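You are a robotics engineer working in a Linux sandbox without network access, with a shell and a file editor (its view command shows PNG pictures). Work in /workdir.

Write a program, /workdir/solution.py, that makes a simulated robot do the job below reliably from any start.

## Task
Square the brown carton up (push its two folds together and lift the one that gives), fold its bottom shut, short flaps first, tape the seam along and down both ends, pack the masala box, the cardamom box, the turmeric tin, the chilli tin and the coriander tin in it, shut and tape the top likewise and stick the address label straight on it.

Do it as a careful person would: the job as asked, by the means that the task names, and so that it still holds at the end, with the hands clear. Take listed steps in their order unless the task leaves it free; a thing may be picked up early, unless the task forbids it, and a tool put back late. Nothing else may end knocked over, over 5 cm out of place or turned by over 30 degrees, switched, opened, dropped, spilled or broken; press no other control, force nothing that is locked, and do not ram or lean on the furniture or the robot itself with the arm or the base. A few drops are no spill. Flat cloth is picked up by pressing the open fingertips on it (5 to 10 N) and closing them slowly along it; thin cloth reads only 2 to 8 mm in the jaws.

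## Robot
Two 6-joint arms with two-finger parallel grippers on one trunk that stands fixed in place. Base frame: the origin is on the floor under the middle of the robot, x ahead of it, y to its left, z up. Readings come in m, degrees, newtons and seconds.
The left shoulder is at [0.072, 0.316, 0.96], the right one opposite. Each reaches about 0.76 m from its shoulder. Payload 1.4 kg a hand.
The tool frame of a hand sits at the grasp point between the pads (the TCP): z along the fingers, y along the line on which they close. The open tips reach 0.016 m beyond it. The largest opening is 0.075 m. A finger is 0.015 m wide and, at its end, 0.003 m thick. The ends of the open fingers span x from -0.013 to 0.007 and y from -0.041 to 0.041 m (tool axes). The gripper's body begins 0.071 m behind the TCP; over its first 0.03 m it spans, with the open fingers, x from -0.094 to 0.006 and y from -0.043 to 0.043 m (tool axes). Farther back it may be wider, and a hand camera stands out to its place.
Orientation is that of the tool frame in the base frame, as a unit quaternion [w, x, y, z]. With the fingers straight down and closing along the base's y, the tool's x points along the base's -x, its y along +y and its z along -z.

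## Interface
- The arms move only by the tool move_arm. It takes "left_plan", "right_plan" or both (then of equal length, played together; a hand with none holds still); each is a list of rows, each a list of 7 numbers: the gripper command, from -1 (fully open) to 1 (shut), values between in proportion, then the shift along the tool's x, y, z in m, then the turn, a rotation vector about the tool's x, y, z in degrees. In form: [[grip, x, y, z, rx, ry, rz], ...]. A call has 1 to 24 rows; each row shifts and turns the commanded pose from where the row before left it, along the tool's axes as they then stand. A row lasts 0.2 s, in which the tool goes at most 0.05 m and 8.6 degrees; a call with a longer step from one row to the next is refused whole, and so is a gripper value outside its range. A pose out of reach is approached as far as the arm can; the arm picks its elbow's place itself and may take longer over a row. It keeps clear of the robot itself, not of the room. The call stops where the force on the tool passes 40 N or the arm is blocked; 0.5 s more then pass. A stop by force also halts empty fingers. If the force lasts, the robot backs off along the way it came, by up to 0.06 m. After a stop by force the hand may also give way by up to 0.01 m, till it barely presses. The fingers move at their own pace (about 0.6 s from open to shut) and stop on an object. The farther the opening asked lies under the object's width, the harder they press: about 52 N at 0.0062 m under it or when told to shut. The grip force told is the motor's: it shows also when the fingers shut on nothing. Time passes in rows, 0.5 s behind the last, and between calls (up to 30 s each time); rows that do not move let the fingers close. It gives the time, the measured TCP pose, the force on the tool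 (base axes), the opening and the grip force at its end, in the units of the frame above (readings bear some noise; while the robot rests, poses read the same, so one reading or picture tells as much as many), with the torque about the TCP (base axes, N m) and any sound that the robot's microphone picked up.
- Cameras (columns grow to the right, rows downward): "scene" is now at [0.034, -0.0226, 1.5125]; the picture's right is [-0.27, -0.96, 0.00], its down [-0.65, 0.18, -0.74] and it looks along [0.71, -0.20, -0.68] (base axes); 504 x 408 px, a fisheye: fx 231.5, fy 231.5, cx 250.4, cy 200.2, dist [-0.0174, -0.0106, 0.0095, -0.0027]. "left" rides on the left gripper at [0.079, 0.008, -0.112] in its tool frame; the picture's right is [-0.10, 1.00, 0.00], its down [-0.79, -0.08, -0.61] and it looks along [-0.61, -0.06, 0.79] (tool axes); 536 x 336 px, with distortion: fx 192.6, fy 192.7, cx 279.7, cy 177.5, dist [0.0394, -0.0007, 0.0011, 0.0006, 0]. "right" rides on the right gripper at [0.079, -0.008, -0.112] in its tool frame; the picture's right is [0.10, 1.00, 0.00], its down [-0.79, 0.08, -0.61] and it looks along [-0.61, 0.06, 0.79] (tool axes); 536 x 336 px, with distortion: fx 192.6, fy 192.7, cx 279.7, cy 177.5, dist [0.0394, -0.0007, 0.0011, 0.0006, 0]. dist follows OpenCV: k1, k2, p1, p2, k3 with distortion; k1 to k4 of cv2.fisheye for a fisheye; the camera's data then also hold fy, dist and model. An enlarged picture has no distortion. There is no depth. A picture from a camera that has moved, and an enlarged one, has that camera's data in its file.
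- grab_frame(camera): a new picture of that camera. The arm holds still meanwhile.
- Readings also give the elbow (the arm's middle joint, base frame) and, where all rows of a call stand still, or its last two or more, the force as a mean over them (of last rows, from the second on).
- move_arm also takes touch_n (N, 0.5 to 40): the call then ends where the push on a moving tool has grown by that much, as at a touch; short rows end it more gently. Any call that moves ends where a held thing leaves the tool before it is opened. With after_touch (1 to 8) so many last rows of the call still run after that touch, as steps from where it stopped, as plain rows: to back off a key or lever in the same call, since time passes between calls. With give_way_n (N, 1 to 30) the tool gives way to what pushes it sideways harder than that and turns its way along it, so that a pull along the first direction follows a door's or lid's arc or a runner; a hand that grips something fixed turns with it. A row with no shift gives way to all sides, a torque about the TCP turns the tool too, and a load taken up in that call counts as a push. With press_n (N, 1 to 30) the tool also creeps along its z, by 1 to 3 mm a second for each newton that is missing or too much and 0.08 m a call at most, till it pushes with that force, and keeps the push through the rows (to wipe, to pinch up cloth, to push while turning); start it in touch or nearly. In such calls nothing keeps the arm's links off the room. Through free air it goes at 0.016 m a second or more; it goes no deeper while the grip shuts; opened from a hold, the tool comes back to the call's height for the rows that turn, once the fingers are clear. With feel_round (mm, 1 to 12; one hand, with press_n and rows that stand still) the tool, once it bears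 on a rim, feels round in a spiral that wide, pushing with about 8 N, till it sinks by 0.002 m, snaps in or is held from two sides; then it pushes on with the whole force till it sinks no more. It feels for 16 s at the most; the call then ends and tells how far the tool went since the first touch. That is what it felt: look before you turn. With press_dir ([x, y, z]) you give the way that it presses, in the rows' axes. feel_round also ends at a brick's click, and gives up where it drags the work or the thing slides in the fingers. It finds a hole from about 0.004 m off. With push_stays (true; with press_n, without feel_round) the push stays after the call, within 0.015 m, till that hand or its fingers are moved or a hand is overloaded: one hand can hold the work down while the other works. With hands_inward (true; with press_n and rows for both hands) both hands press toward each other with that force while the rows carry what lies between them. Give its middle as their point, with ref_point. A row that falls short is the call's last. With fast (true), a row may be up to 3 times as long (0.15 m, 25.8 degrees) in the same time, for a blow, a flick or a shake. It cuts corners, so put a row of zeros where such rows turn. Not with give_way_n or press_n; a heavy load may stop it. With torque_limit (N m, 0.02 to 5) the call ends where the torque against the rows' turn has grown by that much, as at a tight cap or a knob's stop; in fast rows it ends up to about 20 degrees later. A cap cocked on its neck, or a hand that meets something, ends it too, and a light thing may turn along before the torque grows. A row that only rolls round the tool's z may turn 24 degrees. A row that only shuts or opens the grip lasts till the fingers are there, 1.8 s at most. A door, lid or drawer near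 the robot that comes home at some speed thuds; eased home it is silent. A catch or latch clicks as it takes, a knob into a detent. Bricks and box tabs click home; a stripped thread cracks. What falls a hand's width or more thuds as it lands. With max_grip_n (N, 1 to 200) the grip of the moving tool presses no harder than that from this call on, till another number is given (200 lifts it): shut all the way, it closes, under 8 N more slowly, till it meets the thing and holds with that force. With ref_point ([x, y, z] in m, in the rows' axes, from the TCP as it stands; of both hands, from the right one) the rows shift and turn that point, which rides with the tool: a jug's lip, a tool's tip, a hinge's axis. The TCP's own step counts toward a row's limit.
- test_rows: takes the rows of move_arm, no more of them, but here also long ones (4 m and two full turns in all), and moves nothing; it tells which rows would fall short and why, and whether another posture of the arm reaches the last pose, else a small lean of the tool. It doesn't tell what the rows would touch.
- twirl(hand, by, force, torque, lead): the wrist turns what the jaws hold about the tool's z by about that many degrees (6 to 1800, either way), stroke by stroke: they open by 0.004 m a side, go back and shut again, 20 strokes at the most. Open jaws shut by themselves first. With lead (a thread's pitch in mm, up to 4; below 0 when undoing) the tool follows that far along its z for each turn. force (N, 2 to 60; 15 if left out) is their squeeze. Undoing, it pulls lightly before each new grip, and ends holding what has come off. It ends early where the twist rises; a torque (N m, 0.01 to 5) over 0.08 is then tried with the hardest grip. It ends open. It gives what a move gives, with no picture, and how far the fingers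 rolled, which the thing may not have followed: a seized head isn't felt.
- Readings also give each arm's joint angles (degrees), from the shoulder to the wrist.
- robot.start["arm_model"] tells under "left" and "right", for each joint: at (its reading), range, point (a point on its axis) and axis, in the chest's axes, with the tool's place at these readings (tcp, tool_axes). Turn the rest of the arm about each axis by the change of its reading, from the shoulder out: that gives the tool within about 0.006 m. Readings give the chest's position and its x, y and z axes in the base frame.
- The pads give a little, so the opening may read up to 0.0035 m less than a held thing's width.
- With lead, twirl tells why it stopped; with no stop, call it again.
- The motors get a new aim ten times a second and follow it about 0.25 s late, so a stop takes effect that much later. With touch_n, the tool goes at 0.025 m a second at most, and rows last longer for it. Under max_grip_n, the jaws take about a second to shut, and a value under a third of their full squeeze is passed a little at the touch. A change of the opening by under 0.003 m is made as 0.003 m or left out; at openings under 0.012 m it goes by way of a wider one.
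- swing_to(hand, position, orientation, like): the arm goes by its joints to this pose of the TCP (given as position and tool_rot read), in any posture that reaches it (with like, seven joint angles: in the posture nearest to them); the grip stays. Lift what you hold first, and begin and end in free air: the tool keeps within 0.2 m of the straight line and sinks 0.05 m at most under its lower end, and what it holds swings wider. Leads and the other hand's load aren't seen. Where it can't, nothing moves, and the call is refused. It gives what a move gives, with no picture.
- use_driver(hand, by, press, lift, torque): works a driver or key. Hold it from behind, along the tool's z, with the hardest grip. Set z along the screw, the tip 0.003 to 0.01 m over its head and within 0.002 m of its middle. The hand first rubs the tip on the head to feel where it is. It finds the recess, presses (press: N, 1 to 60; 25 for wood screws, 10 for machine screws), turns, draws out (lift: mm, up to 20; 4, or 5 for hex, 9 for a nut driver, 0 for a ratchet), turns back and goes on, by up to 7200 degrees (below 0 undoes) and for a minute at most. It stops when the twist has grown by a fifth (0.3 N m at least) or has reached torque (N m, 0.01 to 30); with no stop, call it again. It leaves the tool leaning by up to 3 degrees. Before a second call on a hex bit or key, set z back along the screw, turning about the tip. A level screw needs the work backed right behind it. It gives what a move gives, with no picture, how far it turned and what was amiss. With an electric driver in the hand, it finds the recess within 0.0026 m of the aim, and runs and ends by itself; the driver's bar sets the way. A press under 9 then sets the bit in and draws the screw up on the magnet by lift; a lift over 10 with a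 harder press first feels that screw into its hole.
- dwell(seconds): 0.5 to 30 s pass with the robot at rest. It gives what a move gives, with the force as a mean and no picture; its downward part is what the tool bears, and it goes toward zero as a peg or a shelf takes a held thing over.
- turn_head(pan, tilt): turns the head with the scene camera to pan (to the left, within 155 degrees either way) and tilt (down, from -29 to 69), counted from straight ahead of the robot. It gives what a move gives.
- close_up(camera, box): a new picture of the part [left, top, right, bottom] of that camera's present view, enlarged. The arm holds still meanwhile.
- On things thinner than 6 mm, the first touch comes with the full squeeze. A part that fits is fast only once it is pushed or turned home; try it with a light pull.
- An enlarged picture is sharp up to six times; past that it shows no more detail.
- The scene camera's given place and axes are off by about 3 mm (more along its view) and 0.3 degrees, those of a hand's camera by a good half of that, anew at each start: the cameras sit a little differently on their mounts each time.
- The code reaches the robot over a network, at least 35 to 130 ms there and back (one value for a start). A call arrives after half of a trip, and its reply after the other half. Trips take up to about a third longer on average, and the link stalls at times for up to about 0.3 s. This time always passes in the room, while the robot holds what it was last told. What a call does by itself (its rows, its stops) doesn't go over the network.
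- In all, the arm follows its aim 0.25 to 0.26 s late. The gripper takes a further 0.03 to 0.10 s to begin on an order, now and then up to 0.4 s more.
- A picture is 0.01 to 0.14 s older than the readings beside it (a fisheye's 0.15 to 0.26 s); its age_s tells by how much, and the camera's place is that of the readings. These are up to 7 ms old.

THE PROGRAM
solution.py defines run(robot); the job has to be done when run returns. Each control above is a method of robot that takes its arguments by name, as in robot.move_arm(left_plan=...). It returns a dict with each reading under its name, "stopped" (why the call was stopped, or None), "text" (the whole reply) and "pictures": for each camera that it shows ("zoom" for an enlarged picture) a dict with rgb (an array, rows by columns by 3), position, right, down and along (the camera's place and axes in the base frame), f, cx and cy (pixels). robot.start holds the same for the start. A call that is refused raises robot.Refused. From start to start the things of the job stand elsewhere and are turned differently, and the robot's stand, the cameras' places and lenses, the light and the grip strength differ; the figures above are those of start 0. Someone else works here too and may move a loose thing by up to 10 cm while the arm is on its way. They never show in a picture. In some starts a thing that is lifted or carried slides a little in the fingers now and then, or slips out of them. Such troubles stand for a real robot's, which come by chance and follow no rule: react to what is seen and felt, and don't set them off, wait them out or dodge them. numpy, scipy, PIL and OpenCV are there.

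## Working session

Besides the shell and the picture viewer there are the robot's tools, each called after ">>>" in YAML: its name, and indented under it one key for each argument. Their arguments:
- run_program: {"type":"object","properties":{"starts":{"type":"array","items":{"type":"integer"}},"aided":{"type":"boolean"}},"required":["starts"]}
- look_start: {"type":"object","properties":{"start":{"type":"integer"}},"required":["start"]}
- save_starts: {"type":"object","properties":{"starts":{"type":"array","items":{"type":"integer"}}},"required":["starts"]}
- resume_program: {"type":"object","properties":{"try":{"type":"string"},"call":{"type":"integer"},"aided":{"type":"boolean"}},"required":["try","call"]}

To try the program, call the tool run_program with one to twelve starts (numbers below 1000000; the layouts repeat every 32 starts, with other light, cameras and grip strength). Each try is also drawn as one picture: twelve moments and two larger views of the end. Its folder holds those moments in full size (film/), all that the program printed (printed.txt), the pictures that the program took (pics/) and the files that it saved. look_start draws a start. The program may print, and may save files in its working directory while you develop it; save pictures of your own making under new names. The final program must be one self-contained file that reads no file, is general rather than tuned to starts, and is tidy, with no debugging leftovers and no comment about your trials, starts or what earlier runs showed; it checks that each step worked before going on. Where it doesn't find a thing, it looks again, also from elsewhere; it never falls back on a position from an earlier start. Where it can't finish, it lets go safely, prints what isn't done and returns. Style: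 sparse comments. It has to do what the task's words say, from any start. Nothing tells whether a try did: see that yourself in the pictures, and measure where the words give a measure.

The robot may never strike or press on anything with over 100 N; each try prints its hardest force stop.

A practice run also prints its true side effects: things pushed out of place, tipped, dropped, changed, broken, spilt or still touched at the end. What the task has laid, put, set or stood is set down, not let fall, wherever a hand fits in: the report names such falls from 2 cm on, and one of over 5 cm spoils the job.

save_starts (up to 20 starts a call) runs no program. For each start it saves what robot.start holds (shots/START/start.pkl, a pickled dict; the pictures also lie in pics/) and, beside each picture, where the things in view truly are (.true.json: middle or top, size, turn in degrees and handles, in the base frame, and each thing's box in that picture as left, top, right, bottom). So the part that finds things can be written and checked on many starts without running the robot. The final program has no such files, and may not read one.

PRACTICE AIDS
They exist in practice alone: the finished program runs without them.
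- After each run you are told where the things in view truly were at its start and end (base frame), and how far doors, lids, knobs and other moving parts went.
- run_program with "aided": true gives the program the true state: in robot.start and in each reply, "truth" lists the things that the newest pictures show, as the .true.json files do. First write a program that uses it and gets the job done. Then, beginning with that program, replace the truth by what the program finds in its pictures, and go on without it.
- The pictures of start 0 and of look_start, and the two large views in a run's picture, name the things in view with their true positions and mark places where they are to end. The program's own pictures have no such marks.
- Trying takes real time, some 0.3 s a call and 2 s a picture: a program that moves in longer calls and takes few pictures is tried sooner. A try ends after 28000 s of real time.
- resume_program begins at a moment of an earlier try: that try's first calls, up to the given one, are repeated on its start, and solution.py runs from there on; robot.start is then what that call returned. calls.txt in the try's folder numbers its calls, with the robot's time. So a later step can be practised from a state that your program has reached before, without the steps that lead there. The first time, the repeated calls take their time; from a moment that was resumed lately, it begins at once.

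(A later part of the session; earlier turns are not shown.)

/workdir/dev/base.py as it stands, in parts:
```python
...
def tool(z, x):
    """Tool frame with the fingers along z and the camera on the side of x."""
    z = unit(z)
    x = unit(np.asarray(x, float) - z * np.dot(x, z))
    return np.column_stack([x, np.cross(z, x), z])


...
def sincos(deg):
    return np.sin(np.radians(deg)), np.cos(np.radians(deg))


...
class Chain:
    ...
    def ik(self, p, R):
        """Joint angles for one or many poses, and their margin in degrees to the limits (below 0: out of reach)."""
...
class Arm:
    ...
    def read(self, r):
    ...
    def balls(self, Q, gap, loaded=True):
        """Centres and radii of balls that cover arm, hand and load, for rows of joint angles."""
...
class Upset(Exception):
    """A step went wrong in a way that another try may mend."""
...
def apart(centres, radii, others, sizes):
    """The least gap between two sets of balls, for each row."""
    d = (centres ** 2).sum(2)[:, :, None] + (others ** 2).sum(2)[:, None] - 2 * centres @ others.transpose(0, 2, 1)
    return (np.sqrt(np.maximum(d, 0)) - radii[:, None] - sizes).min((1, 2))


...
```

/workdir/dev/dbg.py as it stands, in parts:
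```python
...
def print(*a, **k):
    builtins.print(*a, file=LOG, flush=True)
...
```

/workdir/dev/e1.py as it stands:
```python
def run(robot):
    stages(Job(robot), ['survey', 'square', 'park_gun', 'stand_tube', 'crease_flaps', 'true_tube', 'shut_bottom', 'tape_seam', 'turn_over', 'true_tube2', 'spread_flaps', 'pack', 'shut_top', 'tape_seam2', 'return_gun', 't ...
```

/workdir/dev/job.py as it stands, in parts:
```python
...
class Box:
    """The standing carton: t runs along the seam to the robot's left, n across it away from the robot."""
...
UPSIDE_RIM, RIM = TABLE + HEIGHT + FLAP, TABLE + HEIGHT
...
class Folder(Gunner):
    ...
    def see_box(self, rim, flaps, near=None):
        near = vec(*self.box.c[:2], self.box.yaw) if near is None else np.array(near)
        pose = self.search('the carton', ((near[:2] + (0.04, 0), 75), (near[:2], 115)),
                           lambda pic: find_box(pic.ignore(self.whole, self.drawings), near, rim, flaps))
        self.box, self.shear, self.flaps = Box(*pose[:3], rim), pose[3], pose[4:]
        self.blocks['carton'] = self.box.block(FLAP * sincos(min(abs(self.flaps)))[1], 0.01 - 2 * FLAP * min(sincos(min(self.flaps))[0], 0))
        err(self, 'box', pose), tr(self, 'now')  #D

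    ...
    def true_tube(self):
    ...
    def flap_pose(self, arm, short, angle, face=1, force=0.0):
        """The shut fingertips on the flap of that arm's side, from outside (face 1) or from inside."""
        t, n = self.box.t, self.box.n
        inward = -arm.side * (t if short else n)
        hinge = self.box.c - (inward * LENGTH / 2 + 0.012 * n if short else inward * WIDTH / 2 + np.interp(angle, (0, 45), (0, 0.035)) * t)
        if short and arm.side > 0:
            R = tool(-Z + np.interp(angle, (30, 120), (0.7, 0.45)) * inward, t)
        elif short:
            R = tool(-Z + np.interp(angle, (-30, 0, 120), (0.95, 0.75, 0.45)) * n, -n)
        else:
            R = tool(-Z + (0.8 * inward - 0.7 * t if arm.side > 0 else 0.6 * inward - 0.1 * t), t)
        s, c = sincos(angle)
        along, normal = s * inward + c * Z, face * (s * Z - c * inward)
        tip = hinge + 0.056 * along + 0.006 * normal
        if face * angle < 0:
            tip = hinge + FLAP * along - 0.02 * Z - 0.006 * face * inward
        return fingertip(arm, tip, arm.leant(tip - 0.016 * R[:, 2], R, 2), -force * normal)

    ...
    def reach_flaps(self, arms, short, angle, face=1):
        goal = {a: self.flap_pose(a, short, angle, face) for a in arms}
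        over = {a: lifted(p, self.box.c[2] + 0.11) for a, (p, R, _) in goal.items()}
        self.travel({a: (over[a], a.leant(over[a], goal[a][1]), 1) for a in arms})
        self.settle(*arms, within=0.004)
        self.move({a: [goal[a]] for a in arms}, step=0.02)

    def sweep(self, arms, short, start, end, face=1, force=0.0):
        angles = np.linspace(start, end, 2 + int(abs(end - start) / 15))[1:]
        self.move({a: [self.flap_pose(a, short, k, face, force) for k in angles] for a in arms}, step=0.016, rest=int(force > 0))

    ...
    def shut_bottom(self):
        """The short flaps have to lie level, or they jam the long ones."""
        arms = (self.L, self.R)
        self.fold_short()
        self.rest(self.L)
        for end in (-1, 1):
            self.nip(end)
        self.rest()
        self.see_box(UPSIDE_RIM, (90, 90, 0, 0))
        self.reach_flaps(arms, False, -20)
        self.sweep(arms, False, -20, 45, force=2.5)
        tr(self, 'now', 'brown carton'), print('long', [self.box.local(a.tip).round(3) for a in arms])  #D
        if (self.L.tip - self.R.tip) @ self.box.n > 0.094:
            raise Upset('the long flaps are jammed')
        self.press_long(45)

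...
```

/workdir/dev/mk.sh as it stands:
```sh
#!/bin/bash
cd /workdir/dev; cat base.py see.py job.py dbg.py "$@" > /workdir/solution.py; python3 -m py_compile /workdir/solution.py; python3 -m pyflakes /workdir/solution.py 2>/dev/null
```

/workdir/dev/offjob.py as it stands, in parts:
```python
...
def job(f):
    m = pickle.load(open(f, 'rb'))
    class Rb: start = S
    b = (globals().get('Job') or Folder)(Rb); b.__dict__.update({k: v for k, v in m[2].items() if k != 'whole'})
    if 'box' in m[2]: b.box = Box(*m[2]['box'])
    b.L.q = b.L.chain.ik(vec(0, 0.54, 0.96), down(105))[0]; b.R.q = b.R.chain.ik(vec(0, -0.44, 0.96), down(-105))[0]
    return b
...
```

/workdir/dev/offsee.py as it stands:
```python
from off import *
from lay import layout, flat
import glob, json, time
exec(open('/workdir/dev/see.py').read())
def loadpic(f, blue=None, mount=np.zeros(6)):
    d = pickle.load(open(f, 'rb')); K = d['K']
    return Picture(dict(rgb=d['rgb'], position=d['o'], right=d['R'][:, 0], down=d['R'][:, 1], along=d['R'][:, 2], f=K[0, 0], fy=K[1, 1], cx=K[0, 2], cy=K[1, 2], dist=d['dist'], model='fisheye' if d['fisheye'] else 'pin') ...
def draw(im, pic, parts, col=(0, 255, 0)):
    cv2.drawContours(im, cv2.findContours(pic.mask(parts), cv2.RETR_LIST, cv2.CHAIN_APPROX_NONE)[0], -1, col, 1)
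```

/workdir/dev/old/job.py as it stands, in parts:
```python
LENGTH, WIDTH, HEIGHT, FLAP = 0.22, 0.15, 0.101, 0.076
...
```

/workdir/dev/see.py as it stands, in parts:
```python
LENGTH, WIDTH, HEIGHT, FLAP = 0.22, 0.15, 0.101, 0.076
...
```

```bash
cd /workdir/dev; cat see.py; ls ../runs/076_start56/ ; cat ../runs/076_start56/log.txt; cat old/e20.py
```

```text
LENGTH, WIDTH, HEIGHT, FLAP = 0.22, 0.15, 0.101, 0.076
BLUE = vec(86, 103, 117)
PACKET, TIN = vec(0.085, 0.048, 0.036), vec(0.054, 0.054, 0.041)
GOODS = {'masala box': (PACKET, 13, 29, 0.47), 'cardamom box': (PACKET, 155, 192, 0.37), 'turmeric tin': (TIN, 39, 56, 0.56),
         'chilli tin': (TIN, -14, 12, 0.48), 'coriander tin': (TIN, 66, 125, 0.3)}
LABEL = vec(0.114, 0.076, 0.0)
LABEL_Z = TABLE + 0.075
CORNERS = np.array([[i, j, k] for i in (-0.5, 0.5) for j in (-0.5, 0.5) for k in (-0.5, 0.5)])
RING = np.array([[np.cos(a) / 2, np.sin(a) / 2, k] for a in np.linspace(0, 2 * np.pi, 20, endpoint=False) for k in (-0.5, 0.5)])


def placed(parts, pose, z=TABLE):
    """Point sets of a thing's convex parts, taken from its own frame to the pose x, y, yaw."""
    return [p @ yawed(pose[2]).T + (pose[0], pose[1], z) for p in parts]


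class Picture(View):
    """A view whose colours are balanced on the table's blue."""

    def __init__(self, pic, blue=None, mount=np.zeros(6)):
        super().__init__(pic)
        self.o, self.R = self.o + mount[:3], Rot.from_rotvec(mount[3:]).as_matrix() @ self.R
        self.blue = self.table_colour() if blue is None else blue
        rgb = (cv2.GaussianBlur(self.rgb, (0, 0), 0.7) * (BLUE / self.blue)).astype(np.float32)
        self.hue, self.sat, self.val = cv2.split(cv2.cvtColor(rgb / 255, cv2.COLOR_RGB2HSV))
        r, g, b = cv2.split(np.log(rgb + 4))
        self.warm = r - b
        tint = np.log(BLUE + 4)
        off = np.hypot(r - b - tint[0] + tint[2], 1.5 * (g - b - tint[1] + tint[2]))
        self.table = (np.clip(1.9 - off / 0.11, 0, 1) * (self.val > 0.14)).astype(np.float32)
        self.free = np.ones(self.val.shape, np.float32)

    def cover(self, centres, radii):
        """Leaves out of all fits what these balls hide."""
        for c, r in zip(centres, radii):
            if (c - self.o) @ self.R[:, 2] > 0.02:
                rim = self.project(c + 2 * r * (RING[::2] * (1, 1, 0)) @ tool(c - self.o, self.R[:, 1]).T)
                cv2.fillConvexPoly(self.free, np.clip(rim, -5000, 5000).astype(np.int32), 0)

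    def ignore(self, other, mask):
        """Leaves out of all fits what the mask marks in another picture from the same place."""
        h, w = self.free.shape
        uv = other.project(self.o + self.rays(np.stack(np.meshgrid(np.arange(0, w, 3), np.arange(0, h, 3)), -1) + 1))
        self.free *= 1 - cv2.resize(cv2.remap(mask.astype(np.float32), uv.astype(np.float32), None, cv2.INTER_LINEAR), (w, h))
        return self

    def table_colour(self):
        h, w = self.rgb.shape[:2]
        u = self.project([(x, y, TABLE) for x in np.arange(0.33, 0.86, 0.01) for y in np.arange(-0.58, 0.62, 0.01)
                          if (vec(x, y, TABLE) - self.o) @ self.R[:, 2] > 0.05]).astype(int)
        u = u[(u >= 0).all(1) & (u < (w, h)).all(1)]
        seen = cv2.blur(self.rgb, (3, 3))[u[:, 1], u[:, 0]] + 1.0
        seen = seen[seen[:, 1] > 0.7 * np.median(seen[:, 1])]
        cold = seen[:, 2] / seen[:, 0]
        return np.median(seen[cold > 0.9 * np.percentile(cold, 80)], 0)

    def coloured(self, low, high, sat):
        return ((self.hue - low) % 360 < high - low) & (self.sat > sat) & (self.val > 0.13)

    def card(self):
        """Speaks for cardboard (1) or for bare table (-1) at each pixel."""
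        return (np.clip(self.warm / 0.12 - 1, 0, 1) * self.coloured(18, 65, 0.1) - self.table).astype(np.float32)

    def mask(self, parts):
        mask = np.zeros(self.rgb.shape[:2], np.uint8)
        for part in parts:
            cv2.fillConvexPoly(mask, cv2.convexHull(np.clip(self.project(part) * 16, -1e5, 1e5).astype(np.int32)), 1, shift=4)
        return mask

    def share(self, score, parts):
        return cv2.mean(score.astype(np.float32), self.mask(parts) & (self.free > 0))[0]

    def fit(self, score, shape, guesses, steps, rounds=5):
        """The parameters whose outline takes in the most score."""
        score = score.astype(np.float32) * self.free

        def gain(x):
            mask = self.mask(shape(x))
            return cv2.mean(score, mask)[0] * cv2.countNonZero(mask)

        best, x = max(((gain(g), np.array(g, float)) for g in guesses), key=lambda k: k[0])
        moves = np.diag(steps)[np.array(steps) > 0]
        moves = [*moves, *(0.7 * (a + s * b) for i, a in enumerate(moves[:4]) for b in moves[:i] for s in (-1, 1))]
        for size in 0.5 ** np.arange(rounds):
            for _ in range(12):
                before = best
                for d in (s * size * m for m in moves for s in (-1, 1)):
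                    if (g := gain(x + d)) > best:
                        best, x = g, x + d
                if best == before:
                    break
        return x

    def blobs(self, mask, z, join=5):
        """Area in square metres and place of each patch of the mask, if it lies level at height z; the largest first."""
        grown = cv2.dilate(mask.astype(np.uint8), np.ones((join, join), np.uint8))
        count, index = cv2.connectedComponents(grown)
        found = []
        for k in np.flatnonzero(np.bincount(index[mask], minlength=count) > 12):
            uv = np.argwhere((index == k) & mask)[:, ::-1]
            p = self.on_plane(uv.mean(0), z)
            if self.rays(uv.mean(0))[2] < 0:
                d = p - self.o
                found.append((len(uv) * (d @ self.R[:, 2]) ** 3 / self.K[0, 0] ** 2 / -d[2], p))
        return sorted(found, key=lambda k: -k[0])


PLATE = (0.156, -0.0745, 0.412, -0.409, 0.89)


def find_mount(pic):
    """The head camera's error in place and turn, from the edges of the robot's own base plate."""
    front, back, left, right, z = PLATE
    marks = [((x, y, z), d) for x, d in ((front, X), (back, -X)) for y in np.linspace(-0.39, 0.39, 36) if x > 0 or abs(y) > 0.12]
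    marks += [((x, y, z), d) for y, d in ((left, Y), (right, -Y)) for x in np.linspace(-0.066, 0.148, 28)]
    at, out = (np.array(m) for m in zip(*(m for m in marks if pic.free[tuple(pic.project(m[0]).astype(int)[::-1])])))
    k = np.arange(-0.022, 0.0221, 0.0005)
    uv = pic.project(at[:, None] + k[:, None] * out[:, None]).astype(np.float32)
    line = cv2.remap(pic.rgb.astype(np.float32).sum(2), uv, None, cv2.INTER_LINEAR)
    rise = np.clip(line[:, 12:] - line[:, :-12], 0.01, None) ** 4
    rays = at + out * (rise @ k[6:-6] / rise.sum(1))[:, None] - pic.o

    def misses(m):
        d, o = Rot.from_rotvec(m[3:]).apply(rays), pic.o + m[:3]
        off = ((o + d * (z - o[2]) / d[:, 2:] - at) * out).sum(1) / 0.0008
        return np.r_[np.sign(off) * np.sqrt(np.log1p(off ** 2)), m / (0.003, 0.003, 0.004, 0.004, 0.004, 0.004)]

    return least_squares(misses, np.zeros(6), x_scale=0.003).x


def find_table(pic):
    """The table's front edge, its right and left ends, and the foot of the card that stands on it."""
    xs, ys = np.arange(0.1, 1.2, 0.004), np.arange(-1.0, 1.0, 0.004)
    uv = pic.project(np.stack([*np.meshgrid(xs, ys, indexing='ij'), np.full((len(xs), len(ys)), TABLE)], -1))
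    top = cv2.remap((pic.table * (pic.val > 0.25)).astype(np.float32), uv.astype(np.float32), None, cv2.INTER_LINEAR) > 0.5
    index = cv2.connectedComponents(cv2.morphologyEx(top.astype(np.uint8), cv2.MORPH_OPEN, np.ones((3, 3), np.uint8)))[1]
    top = index == np.bincount(index[index > 0]).argmax()
    front, back = xs[top.sum(1) > 70][[0, -1]]
    right, left = ys[top.sum(0) > 50][[0, -1]]
    seen_to = (top * xs[:, None]).max(0)
    hidden = (seen_to < back - 0.08) & (ys > right + 0.1) & (ys < left - 0.1)
    if hidden.sum() < 20:
        return front + 0.005, right, left, (back, 0.0, 0.01)
    foot = np.percentile(seen_to[hidden], 40)
    return front + 0.005, right, left, (foot, *ys[hidden & (seen_to < foot + 0.045)][[0, -1]])


def goods_shape(name, pose):
    size = GOODS[name][0]
    return placed([(RING if size is TIN else CORNERS) * size], pose, TABLE + size[2] / 2)


def find_goods(pic, name, where):
    """Pose of a packet or tin that stands on the table at a place that where accepts."""
    size, *colour = GOODS[name]
    own = pic.coloured(*colour)
    score = np.where(own, 2, 0.7 * (pic.val > 0.3) - 1.4 * pic.table - 0.8 * (pic.card() > 0.5))
    found = []
    for area, p in pic.blobs(own, TABLE + 0.025, 9)[:6]:
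        if 0.0002 < area < 0.009 and where(p):
            guesses = [(*p[:2], a) for a in (range(0, 180, 15) if size is PACKET else [0])]
            pose = pic.fit(score, lambda x: goods_shape(name, x), guesses, (0.008, 0.008, 10 * (size is PACKET)))
            found.append((pic.share(score, goods_shape(name, pose)), pose))
    fits, pose = max(found, key=lambda k: k[0], default=(0, None))
    return pose if fits > 0.45 else None


GUN_RED = [RING * (0.072, 0.072, 0.002) + (0.037, 0.0085, 0.056), CORNERS * (0.118, 0.023, 0.022) + (-0.0927, -0.0178, 0.029)]
GUN_ROLL = [RING * (0.11, 0.11, 0.048) + (0.037, 0.0085, 0.029)]


def find_gun(pic, where, guesses=None):
    red, roll = pic.coloured(-14, 14, 0.5), pic.coloured(20, 48, 0.58)
    score = red - 0.5 * pic.table - 0.5 * roll
    guesses = guesses or [(*(p - yawed(a) @ part.mean(0))[:2], a) for area, p in pic.blobs(red, TABLE + 0.05)[:4] if area > 0.001 and where(p)
                          for part in GUN_RED for a in range(0, 360, 8)]
    if guesses:
        pose = pic.fit(score, lambda x: placed(GUN_RED, x), guesses, (0.008, 0.008, 4))
        if pic.share(score, placed(GUN_RED, pose)) > 0.4:
            return pose


def find_label(pic, where):
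    """Pose of the label on its feeder; the yaw points from its free end into the feeder."""
    white = (pic.val > 0.5) & (pic.sat < 0.2)
    dark = (pic.val < 0.32) & (pic.sat < 0.3)
    score = cv2.morphologyEx(white.astype(np.uint8), cv2.MORPH_CLOSE, np.ones((5, 5), np.uint8)) * 1.5 - 0.5
    guesses = [(*p[:2], a) for area, p in pic.blobs(white, LABEL_Z) if 0.003 < area < 0.012 and where(p) for a in range(0, 180, 10)]
    if guesses:
        pose = pic.fit(score, lambda x: placed([CORNERS * LABEL], x, LABEL_Z), guesses, (0.006, 0.006, 4))
        if pic.share(score, placed([CORNERS * LABEL], pose, LABEL_Z)) > 0.5:
            ends = [pic.share(dark, placed([CORNERS * (0.02, 0.1, 0) + s * 0.072 * X], pose, LABEL_Z)) for s in (1, -1)]
            return vec(*pose[:2], wrap(pose[2] + 180 * (ends[1] > ends[0] + 0.2 or pose[2] > 90 and ends[0] < ends[1] + 0.2)))


FLAT = [CORNERS * (HEIGHT + 2 * FLAP, LENGTH + WIDTH - 0.002, 0.004) + 0.006 * Z]


def find_flat(pic, where):
    """Pose of the flat carton; with yaw 0 the fold that lifts is on the right."""
    score = pic.card() - 1.5 * pic.coloured(0, 60, 0.62)
    guesses = [(*p[:2], a) for area, p in pic.blobs(score > 0.5, TABLE) if area > 0.03 and where(p) for a in range(-90, 90, 10)]
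    if guesses:
        pose = pic.fit(score, lambda x: placed(FLAT, x), guesses, (0.016, 0.016, 5), 6)
        slots = [min(pic.share(pic.val, placed([CORNERS * (0.05, 0.003, 0) + (x, y, 0.01)], pose)) for y in s * np.arange(0.023, 0.048, 0.002))
                 for s in (1, -1) for x in (-0.09, 0.09)]
        if pic.share(score, placed(FLAT, pose)) > 0.4:
            return vec(*pose[:2], wrap(pose[2] + 180 * (sum(slots[2:]) < 0.85 * sum(slots[:2]))))


def tube_shape(pose):
    """The carton on its long wall, with the short walls raised by pose[3]; x, y and yaw are those that it had when flat."""
    s, c = sincos(pose[3])
    ends = ((LENGTH + WIDTH) / 2, (WIDTH - LENGTH) / 2)
    return placed([np.array([(x, y - up * WIDTH * c + 0.0015 * np.sign(y), up * (WIDTH * s + 0.004))
                             for x in (-HEIGHT / 2 - FLAP, HEIGHT / 2 + FLAP) for y in ends for up in (0, 1)])], pose)


def carton_places(pic, score, z, near):
    return [p for area, p in pic.blobs(score * pic.free > 0.5, z)[:2] if area > 0.01 and np.linalg.norm(p[:2] - near[:2]) < 0.3]


def find_tube(pic, near):
    score = pic.card() - 1.5 * pic.coloured(0, 60, 0.62)
    places = [near, *(p + d * Y for p in carton_places(pic, score, TABLE + 0.05, near) for d in (-0.06, -0.03, 0))]
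    guesses = [(*p[:2], near[2] + turn, a) for p in places for turn in (-10, 0, 10) for a in range(2, 100, 14)]
    pose = pic.fit(score, lambda x: tube_shape((*x[:3], min(x[3], 100))), guesses, (0.012, 0.012, 4, 6))
    return pose if pic.share(score, tube_shape(pose)) > 0.5 else None


def box_shape(pose, rim):
    """The standing carton: x, y, yaw, its shear, and how far the flaps lean in (short left and right, long far and near)."""
    long, short = (LENGTH / 2 + 0.002) * X, yawed(-pose[3]) @ Y * -(WIDTH / 2 + 0.002)
    parts = [] if rim > TABLE + 0.15 else [np.array([i * long + j * short for i in (-1, 1) for j in (-1, 1)])]
    for angle, middle, half in zip(pose[4:], (long, -long, short, -short), (short, -short, -long, long)):
        s, c = sincos(min(angle, 90))
        lean, top = FLAP * (c * Z - s * unit(np.cross(Z, half))), (rim - TABLE) * Z
        parts.append(np.array([middle + k * half + h for k in (-1, 1) for h in (0 * Z, top)]))
        parts.append(np.array([middle + k * half + top + h for k in (-0.98, 0.98) for h in (0 * Z, lean)]))
    return placed(parts, pose)


def find_box(pic, near, rim, flaps):
    brown = np.clip(pic.card(), 0, 1)
    score = 2 * brown - np.clip(pic.val / 0.15 - 0.6, 0, 1) - 2 * pic.coloured(-20, 18, 0.5)
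    places = [near, *carton_places(pic, score, (rim + TABLE) / 2 + 0.02, near)]
    guesses = [(*p[:2], near[2] + turn, 0, *flaps) for p in places for turn in range(-45, 46, 15)]
    loose = max(flaps) < 30 and rim > TABLE + 0.15
    pose = pic.fit(score, lambda x: box_shape(x, rim), guesses, (0.012, 0.012, 5, 6 * loose, 0, 0, 0, 0), 3)
    pose = pic.fit(score, lambda x: box_shape(x, rim), [pose], (0.004, 0.004, 2, 2 * loose, *(10 * (a < 60) for a in flaps)), 4)
    return pose if pic.share(score, box_shape(pose, rim)) > 0.5 else None
calls.txt
film
film.png
log.txt
p001_see_box.pkl
p001_see_box.png
p002_stages.pkl
p002_stages.png
pics
printed.txt
solution.py
resumed after true_tube 0.0006
   truth: bbf=-1 brown carton [0.483, 0.085, 0.866] 148.0 tilt 90 bw=92 fbf=-1 lbf=115 lw=88 rbf=122 rtf=-0 rw=88
short [array([ 0.058, -0.013, -0.023]), array([-0.06 , -0.017, -0.025])]
   truth: bbf=-1 brown carton [0.483, 0.086, 0.866] 149.0 tilt 90 bw=93 fbf=-1 lbf=59 lw=87 rbf=63 rtf=-0 rw=87
   nip r t398 [ 0.538 -0.033  0.894] e [ 7  3 10] F [-4 -1 15] gap 9.2
   truth: bbf=3 brown carton [0.473, 0.085, 0.871] 153.0 tilt 90 btf=-1 bw=91 fbf=-1 ftf=1 lbf=172 ltf=0 lw=89
   truth: bbf=1 brown carton [0.478, 0.084, 0.866] 153.0 tilt 90 bw=92 fbf=-1 lbf=96 ltf=-0 lw=88 rbf=63 rw=88
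   nip r t413 [0.35  0.066 0.893] e [ 3 -6 10] F [ 0 -1 17] gap 9.9
   truth: bbf=4 brown carton [0.485, 0.057, 0.872] 143.0 tilt 90 btf=1 bw=93 fbf=-1 ftf=2 rbf=172 rtf=0 rw=87
   truth: bbf=1 brown carton [0.488, 0.063, 0.866] 141.0 tilt 90 bw=93 fbf=-1 lbf=96 lw=87 rbf=97 rtf=-0 rw=87
seen box [  0.437   0.004 141.125   0.     90.     90.     -1.75    2.5  ] err [-2.  0.] 0.1 90
   truth: 
   truth: bbf=46 brown carton [0.499, 0.039, 0.866] 141.0 tilt 90 bw=93 fbf=15 ftf=-0 lbf=96 lw=87 rbf=96 rw=87
long [array([-0.034,  0.051,  0.041]), array([-0.031, -0.046,  0.041])]
FAILED shut_bottom the long flaps are jammed
   truth: bbf=46 brown carton [0.499, 0.039, 0.866] 141.0 tilt 90 bw=93 fbf=15 ftf=-0 lbf=96 lw=87 rbf=96 rw=87
def run(robot):
    b = Body(robot); L, R = b.L, b.R
    b.move({a: [(a.p + vec(0, a.side * 0.06, 0.05),)] for a in (L, R)}); b.travel({R: (vec(0.33, -0.3, 0.97), down())})
    peek(b, (0.38, 0.02, 0.9)); c, t, n = frame(b)
    def grip(c, n, dz=0):
        t = np.cross(Z, n); z = unit(-Z - 0.6 * t)
        return c + 0.075 * n + vec(0, 0, 0.975 + dz), tool(z, t)
    p, Rg = grip(c, n)
    b.travel({L: (p - 0.06 * Rg[:, 2], Rg, -0.3)})
    b.go(L, p, step=0.01); b.go(L, grip=1)
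    C = vec(0.45, 0.03, 0)
    way = [grip(c + (C - c) * s, rot(Z, 1 + 62 * s) @ X, 0.015) for s in np.linspace(0, 1, 8)]
    b.move({L: way + [grip(C, rot(Z, 63) @ X, -0.002)]}, step=0.012, turn=5)
    b.go(L, grip=-0.3); b.go(L, L.cp - 0.06 * L.cR[:, 2])
    peek(b, (0.43, 0.02, 0.9)); c, t, n = frame(b); print(c, t, n)
    def tip(arm, a, r=0.057):
        d = -arm.side * n; h = c - 0.075 * d + 0.917 * Z
        Rt = tool(-Z + 0.7 * d - (0.55 if arm is L else 0.1) * t, t)
        a = np.radians(a)
        return h + r * (np.sin(a) * d + np.cos(a) * Z) + 0.006 * (np.sin(a) * Z - np.cos(a) * d) - 0.014 * Rt[:, 2], Rt, 1
    b.travel({a: (tip(a, -25)[0] + 0.03 * Z, tip(a, -25)[1], 1) for a in (L, R)})
    b.move({k: [tip(k, a) for a in np.linspace(-25, 97, 10)] for k in (L, R)}, step=0.012, rest=2); tr(b, 'now')
    b.move({k: [tip(k, a) for a in np.linspace(97, -10, 6)] for k in (L, R)}, step=0.015)
    b.travel({R: (vec(0.33, -0.3, 0.95), down())})
    gc, G = vec(0.438, -0.281, 0.769), rot(Z, 2)
    h = gc + G @ vec(-0.085, -0.0178, -0.003); Rg = down(2)
    b.move({R: [(h + vec(0, 0, 0.1), Rg, -1), (h + 0.05 * Z,)]}); b.settle(R); b.go(R, h, step=0.01); b.go(R, grip=1)
    b.go(R, R.cp + 0.08 * Z, step=0.02)
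    b.move({R: [(vec(0.3, -0.14, 0.85), down(-40)), (vec(0.3, -0.14, 0.8),)]}, step=0.02); b.settle(R); b.go(R, vec(0.3, -0.14, 0.766), step=0.01)
    b.go(R, grip=-1); b.go(R, R.cp + 0.1 * Z)
    g = thing(b, 'red tape gun'); print(g)
    gc = np.array(g['centre']); G = rot(Z, g['yaw'])
    h = gc + G @ GP
    b.travel({R: (h + 0.1 * Z, G @ GR, -1)}); b.go(R, h + 0.05 * Z, step=0.015); b.settle(R)
    b.go(R, h, step=0.01); b.go(R, grip=1)
    b.go(R, R.cp + 0.12 * Z - 0.03 * Y, step=0.02)
    peek(b, (0.43, 0.02, 0.9)); c, t, n = frame(b)
    top = c + 0.919 * Z
    T = Tape(b, top.copy(), t); play = T.play
    RL = tool(-Z - 0.6 * t, t); pl = top + 0.06 * t - 0.014 * RL[:, 2]
    b.travel({R: gpose(top - 0.16 * t - 0.05 * Z - 0.12 * n, t, 0), L: (pl + 0.08 * Z, RL, opening(0.06))}); b.settle(L)
    b.move({L: [L.loaded(pl + 0.004 * Z, RL, (-14 * Z, pl))]}, step=0.01, rest=2); st(b, 'pin', L)
    play((-0.15, -0.05, 0, 0, 0), step=0.015); b.settle(R, pose=T.pose(-0.15, -0.05, 0)); T.side = 0
    peek(b, top - 0.1 * t + 0.1 * Z, 70); e = gunerr(b)
    b.memo.update(c=c, t=t, n=n, top=top - e)
    b.go(R)
```

View /workdir/runs/076_start56/p002_stages.png

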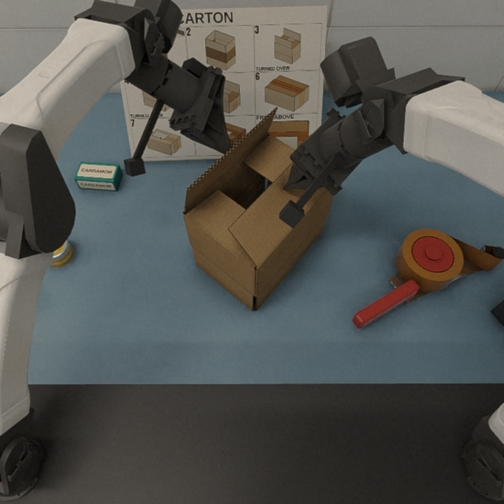

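View /workdir/runs/076_start56/p001_see_box.png

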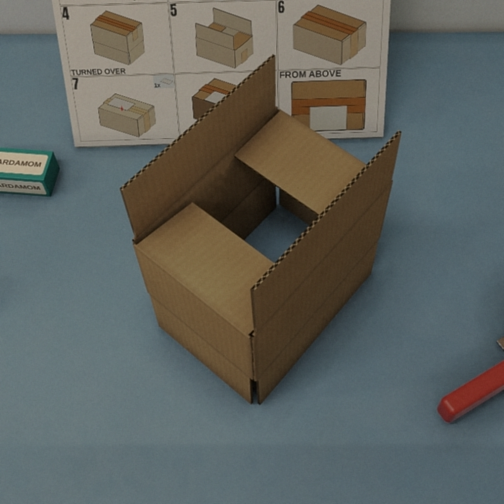

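```bash
cat /workdir/runs/076_start56/calls.txt | tail -48 | cut -c1-150; cat /workdir/lg
```

```text
150 328.8 s move_arm
151 331.6 s move_arm
152 332.8 s move_arm
153 334.2 s move_arm
154 335.3 s move_arm
155 339.9 s move_arm
156 343.5 s move_arm
157 347.9 s move_arm
158 351.5 s move_arm
159 351.6 s close_up
160 352.9 s move_arm
161 357.9 s move_arm
162 362.1 s move_arm
163 367.0 s move_arm
164 371.0 s move_arm
165 372.0 s move_arm
166 373.0 s move_arm
167 374.4 s move_arm
168 377.1 s move_arm
169 379.1 s move_arm
170 380.1 s move_arm
171 384.7 s move_arm
172 388.7 s move_arm
173 390.1 s move_arm
174 391.2 s move_arm
175 392.2 s move_arm
176 394.6 s move_arm
177 396.4 s move_arm
178 397.6 s move_arm
179 400.2 s move_arm
180 402.7 s move_arm
181 403.7 s move_arm
182 404.7 s move_arm
183 405.7 s move_arm
184 406.7 s move_arm
185 409.1 s move_arm
186 410.9 s move_arm
187 412.6 s move_arm
188 415.2 s move_arm
189 420.3 s move_arm
190 424.5 s move_arm
191 424.6 s close_up
192 430.5 s move_arm
193 435.9 s move_arm
194 436.9 s move_arm
195 438.1 s move_arm
196 440.3 s move_arm
197 440.4 s close_up
#!/bin/bash
# usage: lg RUN [pattern of the stage to start from]
for d in /workdir/runs/$1_*; do echo "#### $d"; if [ -n "$2" ]; then sed -n "/$2/,\$p" $d/log.txt; else cat $d/log.txt; fi | sed 's/array//g; s/np.float64//g; s/brown carton /bc /g; s/=-0/=0/g; s/   */ /g' | cut -c1-200; done
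```

```bash
cd /workdir/dev; cat offjob.py; cat t30.py | head -60
```

```text
from offsee import *
exec(open('/workdir/dev/job.py').read())
def job(f):
    m = pickle.load(open(f, 'rb'))
    class Rb: start = S
    b = (globals().get('Job') or Folder)(Rb); b.__dict__.update({k: v for k, v in m[2].items() if k != 'whole'})
    if 'box' in m[2]: b.box = Box(*m[2]['box'])
    b.L.q = b.L.chain.ik(vec(0, 0.54, 0.96), down(105))[0]; b.R.q = b.R.chain.ik(vec(0, -0.44, 0.96), down(-105))[0]
    return b
def rooms(b, a, p, Rm, gap):
    q, m = a.chain.ik(p, Rm); c, r = a.balls(q, gap)
    out = {n: min((float((d := outside(c[0], *k) - r).min().round(3)), int(d.argmin()) - len(r)) for k in ks) for n, ks in b.blocks.items()}
    return round(float(m)), {n: v for n, v in out.items() if v[0] < 0.025}
from t28 import *
f = glob.glob('/workdir/runs/073_start56/p*_sight_roller.png')[0]; p = load(f[:-4]); d = pickle.load(open(f[:-4] + '.pkl', 'rb'))
im = p.rgb.copy()
for a, q in zip((L, R), d['q']):
    tp, Q, P, A = (v[0] for v in a.chain.fk(q[None]))
    w = tp + Q @ vec(-0.044, 0, -0.185)
    print(np.degrees(q), P[3], P[4], P[5], w, A[4], (P[4] - tp) @ Q, (P[3] - tp) @ Q, A[4] @ Q)
    for k in (-0.05, 0, 0.05):
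        c = w + k * A[4]; u = p.project(c); r = 0.035 * p.K[0, 0] / ((c - p.o) @ p.R[:, 2])
        cv2.circle(im, tuple(int(v) for v in u), int(r), (255 * (k < 0), 255 * (k == 0), 255 * (k > 0)), 1)
Image.fromarray(im).save('/tmp/a.png')
```

```bash
cd /workdir/dev; cat > t31.py <<'E'
from offjob import *
import glob
b = job(glob.glob('/workdir/runs/072_start56/mark_160*')[0]); L, R = b.L, b.R
def pose(arm, angle, off, ki, kt):
    t, n = b.box.t, b.box.n; inward = -arm.side * n
    hinge = b.box.c - inward * WIDTH / 2 - off * t
    Rm = tool(-Z + ki * inward - kt * t, t)
    s, c = sincos(angle); along, normal = s * inward + c * Z, s * Z - c * inward
    tip = hinge + np.interp(angle, (0, 90), (0.064, 0.052)) * along + 0.006 * normal
    if angle < 0: tip = hinge + FLAP * along - 0.02 * Z - 0.006 * inward
    return tip - 0.016 * Rm[:, 2], Rm
for rim in (UPSIDE_RIM, RIM):
  for yaw in (141, 149, 157):
    b.box = Box(0.435, 0.02, yaw, rim)
    for off, kl, kr in ((0, (0.7, 0.55), (0.7, 0.1)), (0, (0.8, 0.7), (0.6, 0.1)), (0.02, (0.7, 0.55), (0.6, 0.1)), (0.035, (0.8, 0.7), (0.6, 0.1))):
        out = []
        for ang in (-65, -20, 20, 60, 93):
            ps = [pose(L, ang, off, *kl), pose(R, ang, off, *kr)]
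            q = [a.chain.ik(*p) for a, p in zip((L, R), ps)]
            c1, r1 = L.balls(q[0][0], 0); c2, r2 = R.balls(q[1][0], 0)
            out.append((round(float(q[0][1])), round(float(q[1][1])), round(1000 * float(apart(c1, r1, c2, r2)[0]))))
        print(rim, yaw, off, kl, kr, out)
E
python3 t31.py
```

```text
0.9169999999999999 141 0 (0.7, 0.55) (0.7, 0.1) [(-7, 44, 293), (-3, 44, 210), (9, 39, 116), (18, 38, 55), (21, 39, 42)]
0.9169999999999999 141 0 (0.8, 0.7) (0.6, 0.1) [(3, 48, 296), (8, 42, 210), (16, 36, 115), (22, 35, 55), (26, 37, 42)]
0.9169999999999999 141 0.02 (0.7, 0.55) (0.6, 0.1) [(-7, 49, 286), (-7, 41, 205), (2, 35, 116), (13, 34, 55), (17, 36, 42)]
0.9169999999999999 141 0.035 (0.8, 0.7) (0.6, 0.1) [(-7, 48, 288), (-7, 40, 207), (6, 34, 115), (15, 33, 55), (19, 35, 42)]
0.9169999999999999 149 0 (0.7, 0.55) (0.7, 0.1) [(13, 49, 296), (14, 42, 210), (18, 37, 116), (24, 36, 55), (27, 38, 42)]
0.9169999999999999 149 0 (0.8, 0.7) (0.6, 0.1) [(18, 47, 296), (19, 40, 210), (23, 34, 115), (28, 33, 55), (31, 35, 42)]
0.9169999999999999 149 0.02 (0.7, 0.55) (0.6, 0.1) [(7, 45, 296), (9, 38, 210), (14, 33, 116), (20, 32, 55), (23, 33, 42)]
0.9169999999999999 149 0.035 (0.8, 0.7) (0.6, 0.1) [(10, 44, 296), (11, 37, 210), (16, 31, 115), (22, 30, 55), (25, 32, 42)]
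0.9169999999999999 157 0 (0.7, 0.55) (0.7, 0.1) [(23, 45, 296), (23, 39, 210), (25, 34, 116), (28, 33, 55), (31, 35, 42)]
0.9169999999999999 157 0 (0.8, 0.7) (0.6, 0.1) [(27, 43, 296), (27, 37, 210), (29, 32, 115), (33, 31, 55), (35, 33, 42)]
0.9169999999999999 157 0.02 (0.7, 0.55) (0.6, 0.1) [(19, 41, 296), (19, 35, 210), (21, 29, 116), (25, 29, 55), (28, 31, 42)]
0.9169999999999999 157 0.035 (0.8, 0.7) (0.6, 0.1) [(21, 40, 296), (21, 33, 210), (23, 28, 115), (27, 27, 55), (30, 29, 42)]
0.841 141 0 (0.7, 0.55) (0.7, 0.1) [(8, 33, 296), (13, 46, 210), (19, 45, 116), (24, 43, 55), (27, 43, 42)]
0.841 141 0 (0.8, 0.7) (0.6, 0.1) [(13, 37, 296), (18, 48, 210), (23, 43, 115), (28, 41, 55), (30, 41, 42)]
0.841 141 0.02 (0.7, 0.55) (0.6, 0.1) [(-3, 39, 296), (7, 48, 210), (15, 42, 116), (21, 40, 55), (23, 40, 42)]
0.841 141 0.035 (0.8, 0.7) (0.6, 0.1) [(0, 41, 296), (9, 47, 210), (16, 41, 115), (22, 39, 55), (24, 40, 42)]
0.841 149 0 (0.7, 0.55) (0.7, 0.1) [(20, 39, 296), (22, 48, 210), (26, 43, 116), (30, 41, 55), (32, 42, 42)]
0.841 149 0 (0.8, 0.7) (0.6, 0.1) [(24, 42, 296), (26, 46, 210), (30, 41, 115), (33, 39, 55), (35, 40, 42)]
0.841 149 0.02 (0.7, 0.55) (0.6, 0.1) [(16, 46, 296), (18, 45, 210), (22, 39, 116), (26, 37, 55), (28, 38, 42)]
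0.841 149 0.035 (0.8, 0.7) (0.6, 0.1) [(17, 48, 296), (20, 43, 210), (24, 38, 115), (28, 36, 55), (29, 37, 42)]
0.841 157 0 (0.7, 0.55) (0.7, 0.1) [(29, 47, 296), (30, 45, 210), (31, 40, 116), (34, 39, 55), (36, 40, 42)]
0.841 157 0 (0.8, 0.7) (0.6, 0.1) [(32, 49, 296), (33, 43, 210), (35, 38, 115), (38, 37, 55), (39, 38, 42)]
0.841 157 0.02 (0.7, 0.55) (0.6, 0.1) [(25, 47, 296), (26, 41, 210), (28, 36, 116), (31, 35, 55), (33, 35, 42)]
0.841 157 0.035 (0.8, 0.7) (0.6, 0.1) [(26, 45, 296), (28, 39, 210), (30, 35, 115), (32, 33, 55), (34, 34, 42)]
```

```bash
cd /workdir/dev; python3 - <<'E'
s = open('job.py').read()
s = s.replace("""        hinge = self.box.c - (inward * LENGTH / 2 + 0.012 * n if short else inward * WIDTH / 2 + np.interp(angle, (0, 45), (0, 0.035)) * t)
""", """        aside = np.interp(angle, (0, 45), (0, 0.035)) * (arm.side > 0 and self.box.c[2] == RIM)
        hinge = self.box.c - (inward * LENGTH / 2 + 0.012 * n if short else inward * WIDTH / 2 + aside * t)
""")
s = s.replace("tip = hinge + 0.056 * along + 0.006 * normal", "tip = hinge + np.interp(angle, (0, 90), (0.064, 0.053)) * along + 0.006 * normal")
s = s.replace("""        self.see_box(UPSIDE_RIM, (90, 90, 0, 0))
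        self.reach_flaps(arms, False, -20)
        self.sweep(arms, False, -20, 45, force=2.5)
""", """        self.see_box(UPSIDE_RIM, (90, 90, 0, 0))
        self.true_tube()
        self.reach_flaps(arms, False, -20)
        self.sweep(arms, False, -20, 45, force=2)
""")
s = s.replace("""        if (self.L.tip - self.R.tip) @ self.box.n > 0.094:
            raise Upset('the long flaps are jammed')
""", "")
open('job.py', 'w').write(s)
E
./mk.sh e1.py
```

```text
(no output)
```

>>> resume_program:
  try: "072_start56"
  call: 160
  aided: true

```text
start 56: the program ran to its end; ended at 710 s after 157 calls; force stops 0; side effects: spice carton is still touched; spice carton front top is still touched; picture: runs/077_start56/film.png
truly, at the start (base frame, m): masala box middle [0.337, 0.451, 0.758], turned 41.0 degrees; brown carton inside top [0.366, 0.141, 0.818], turned -104.0 degrees; cardamom box middle [0.614, 0.327, 0.758], turned -95.0 degrees; turmeric tin middle [0.431, 0.306, 0.76], turned -154.0 degrees; chilli tin middle [0.251, 0.238, 0.76], turned -153.0 degrees; coriander tin middle [0.609, 0.196, 0.76], turned 167.0 degrees; address label middle [0.268, -0.523, 0.815], turned -61.0 degrees; brown carton back bottom flap middle [0.287, 0.006, 0.751], turned to 0.0 degrees (shut 90.0, open 0.0); brown carton back wall middle [0.373, -0.016, 0.751], turned to 178.0 degrees (shut 90.0, open 0.0); brown carton left bottom flap middle [0.336, 0.184, 0.748], turned to 0.0 degrees (shut 90.0, open 0.0); brown carton front bottom flap middle [0.323, 0.151, 0.742], turned to 0.0 degrees (shut 90.0, open 0.0); brown carton back top flap middle [0.459, -0.037, 0.751], turned to 0.0 degrees (shut 90.0, open 0.0); brown carton left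 wall middle [0.418, 0.164, 0.748], turned to 2.0 degrees (shut 90.0, open 0.0); brown carton front top flap middle [0.496, 0.108, 0.742], turned to 0.0 degrees (shut 90.0, open 0.0); brown carton left top flap middle [0.5, 0.143, 0.748], turned to 0.0 degrees (shut 90.0, open 0.0); red tape gun middle [0.388, -0.331, 0.769], turned 2.0 degrees
truly, at the end (base frame, m): brown carton middle [0.485, -0.079, 0.895], turned -24.0 degrees; masala box middle [0.337, 0.451, 0.758], turned 41.0 degrees; chilli tin middle [0.261, 0.505, 0.76], turned -57.0 degrees; coriander tin middle [0.458, 0.474, 0.76], turned -170.0 degrees; address label middle [0.268, -0.523, 0.815], turned -61.0 degrees; brown carton front top flap middle [0.448, -0.16, 0.893], turned to 4.1 degrees (shut 90.0, open 0.0); brown carton front bottom flap middle [0.515, -0.012, 0.865], turned to 52.4 degrees (shut 90.0, open 0.0); brown carton left wall middle [0.382, -0.033, 0.819], turned to 90.9 degrees (shut 90.0, open 0.0); brown carton right top flap middle [0.551, -0.203, 0.819], turned to -1.3 degrees (shut 90.0, open 0.0); brown carton left top flap middle [0.347, -0.11, 0.818], turned to 1.1 degrees (shut 90.0, open 0.0); brown carton back bottom flap middle [0.515, -0.007, 0.768], turned to 43.1 degrees (shut 90.0, open 0.0); brown carton back top flap middle [0.446, -0.159, 0.743], turned to 1.3 degrees (shut 90.0, open 0.0); brown carton back wall middle [0.483, -0.078, 0.742], turned to 89.1 degrees (shut 90.0, open 0.0); brown carton right wall middle [0.586, -0.125, 0.818], turned to 90.9 degrees (shut 90.0, open 0.0); red tape gun middle [0.374, -0.306, 0.769], turned -55.0 degrees; leaflet middle [0.772, 0.06, 0.873], turned -88.0 degrees
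truly, parts that move: brown carton back bottom flap turns from 90 (shut) to 0 (open) degrees: 0 at the start, -2.4 to 89.7 on the way, 43.1 at the end; brown carton back wall turns from 90 (shut) to 0 (open) degrees: 178 at the start, 88.4 to 178 on the way, 89.1 at the end; brown carton left bottom flap turns from 90 (shut) to 0 (open) degrees: 0 at the start, 0 to 172 on the way, 93.2 at the end; brown carton front bottom flap turns from 90 (shut) to 0 (open) degrees: 0 at the start, -2.1 to 91 on the way, 52.4 at the end; brown carton back top flap turns from 90 (shut) to 0 (open) degrees: 0 at the start, -0.8 to 1.3 on the way, 1.3 at the end; brown carton left wall turns from 90 (shut) to 0 (open) degrees: 2 at the start, 2 to 92.5 on the way, 90.9 at the end; brown carton front top flap turns from 90 (shut) to 0 (open) degrees: 0 at the start, -2.3 to 6.3 on the way, 4.1 at the end; brown carton left top flap turns from 90 (shut) to 0 (open) degrees: 0 at the start, 0 to 1.1 on the way, 1.1 at the end
FAILED true_tube2 left hand out of reach, approached as far as the arm can
```

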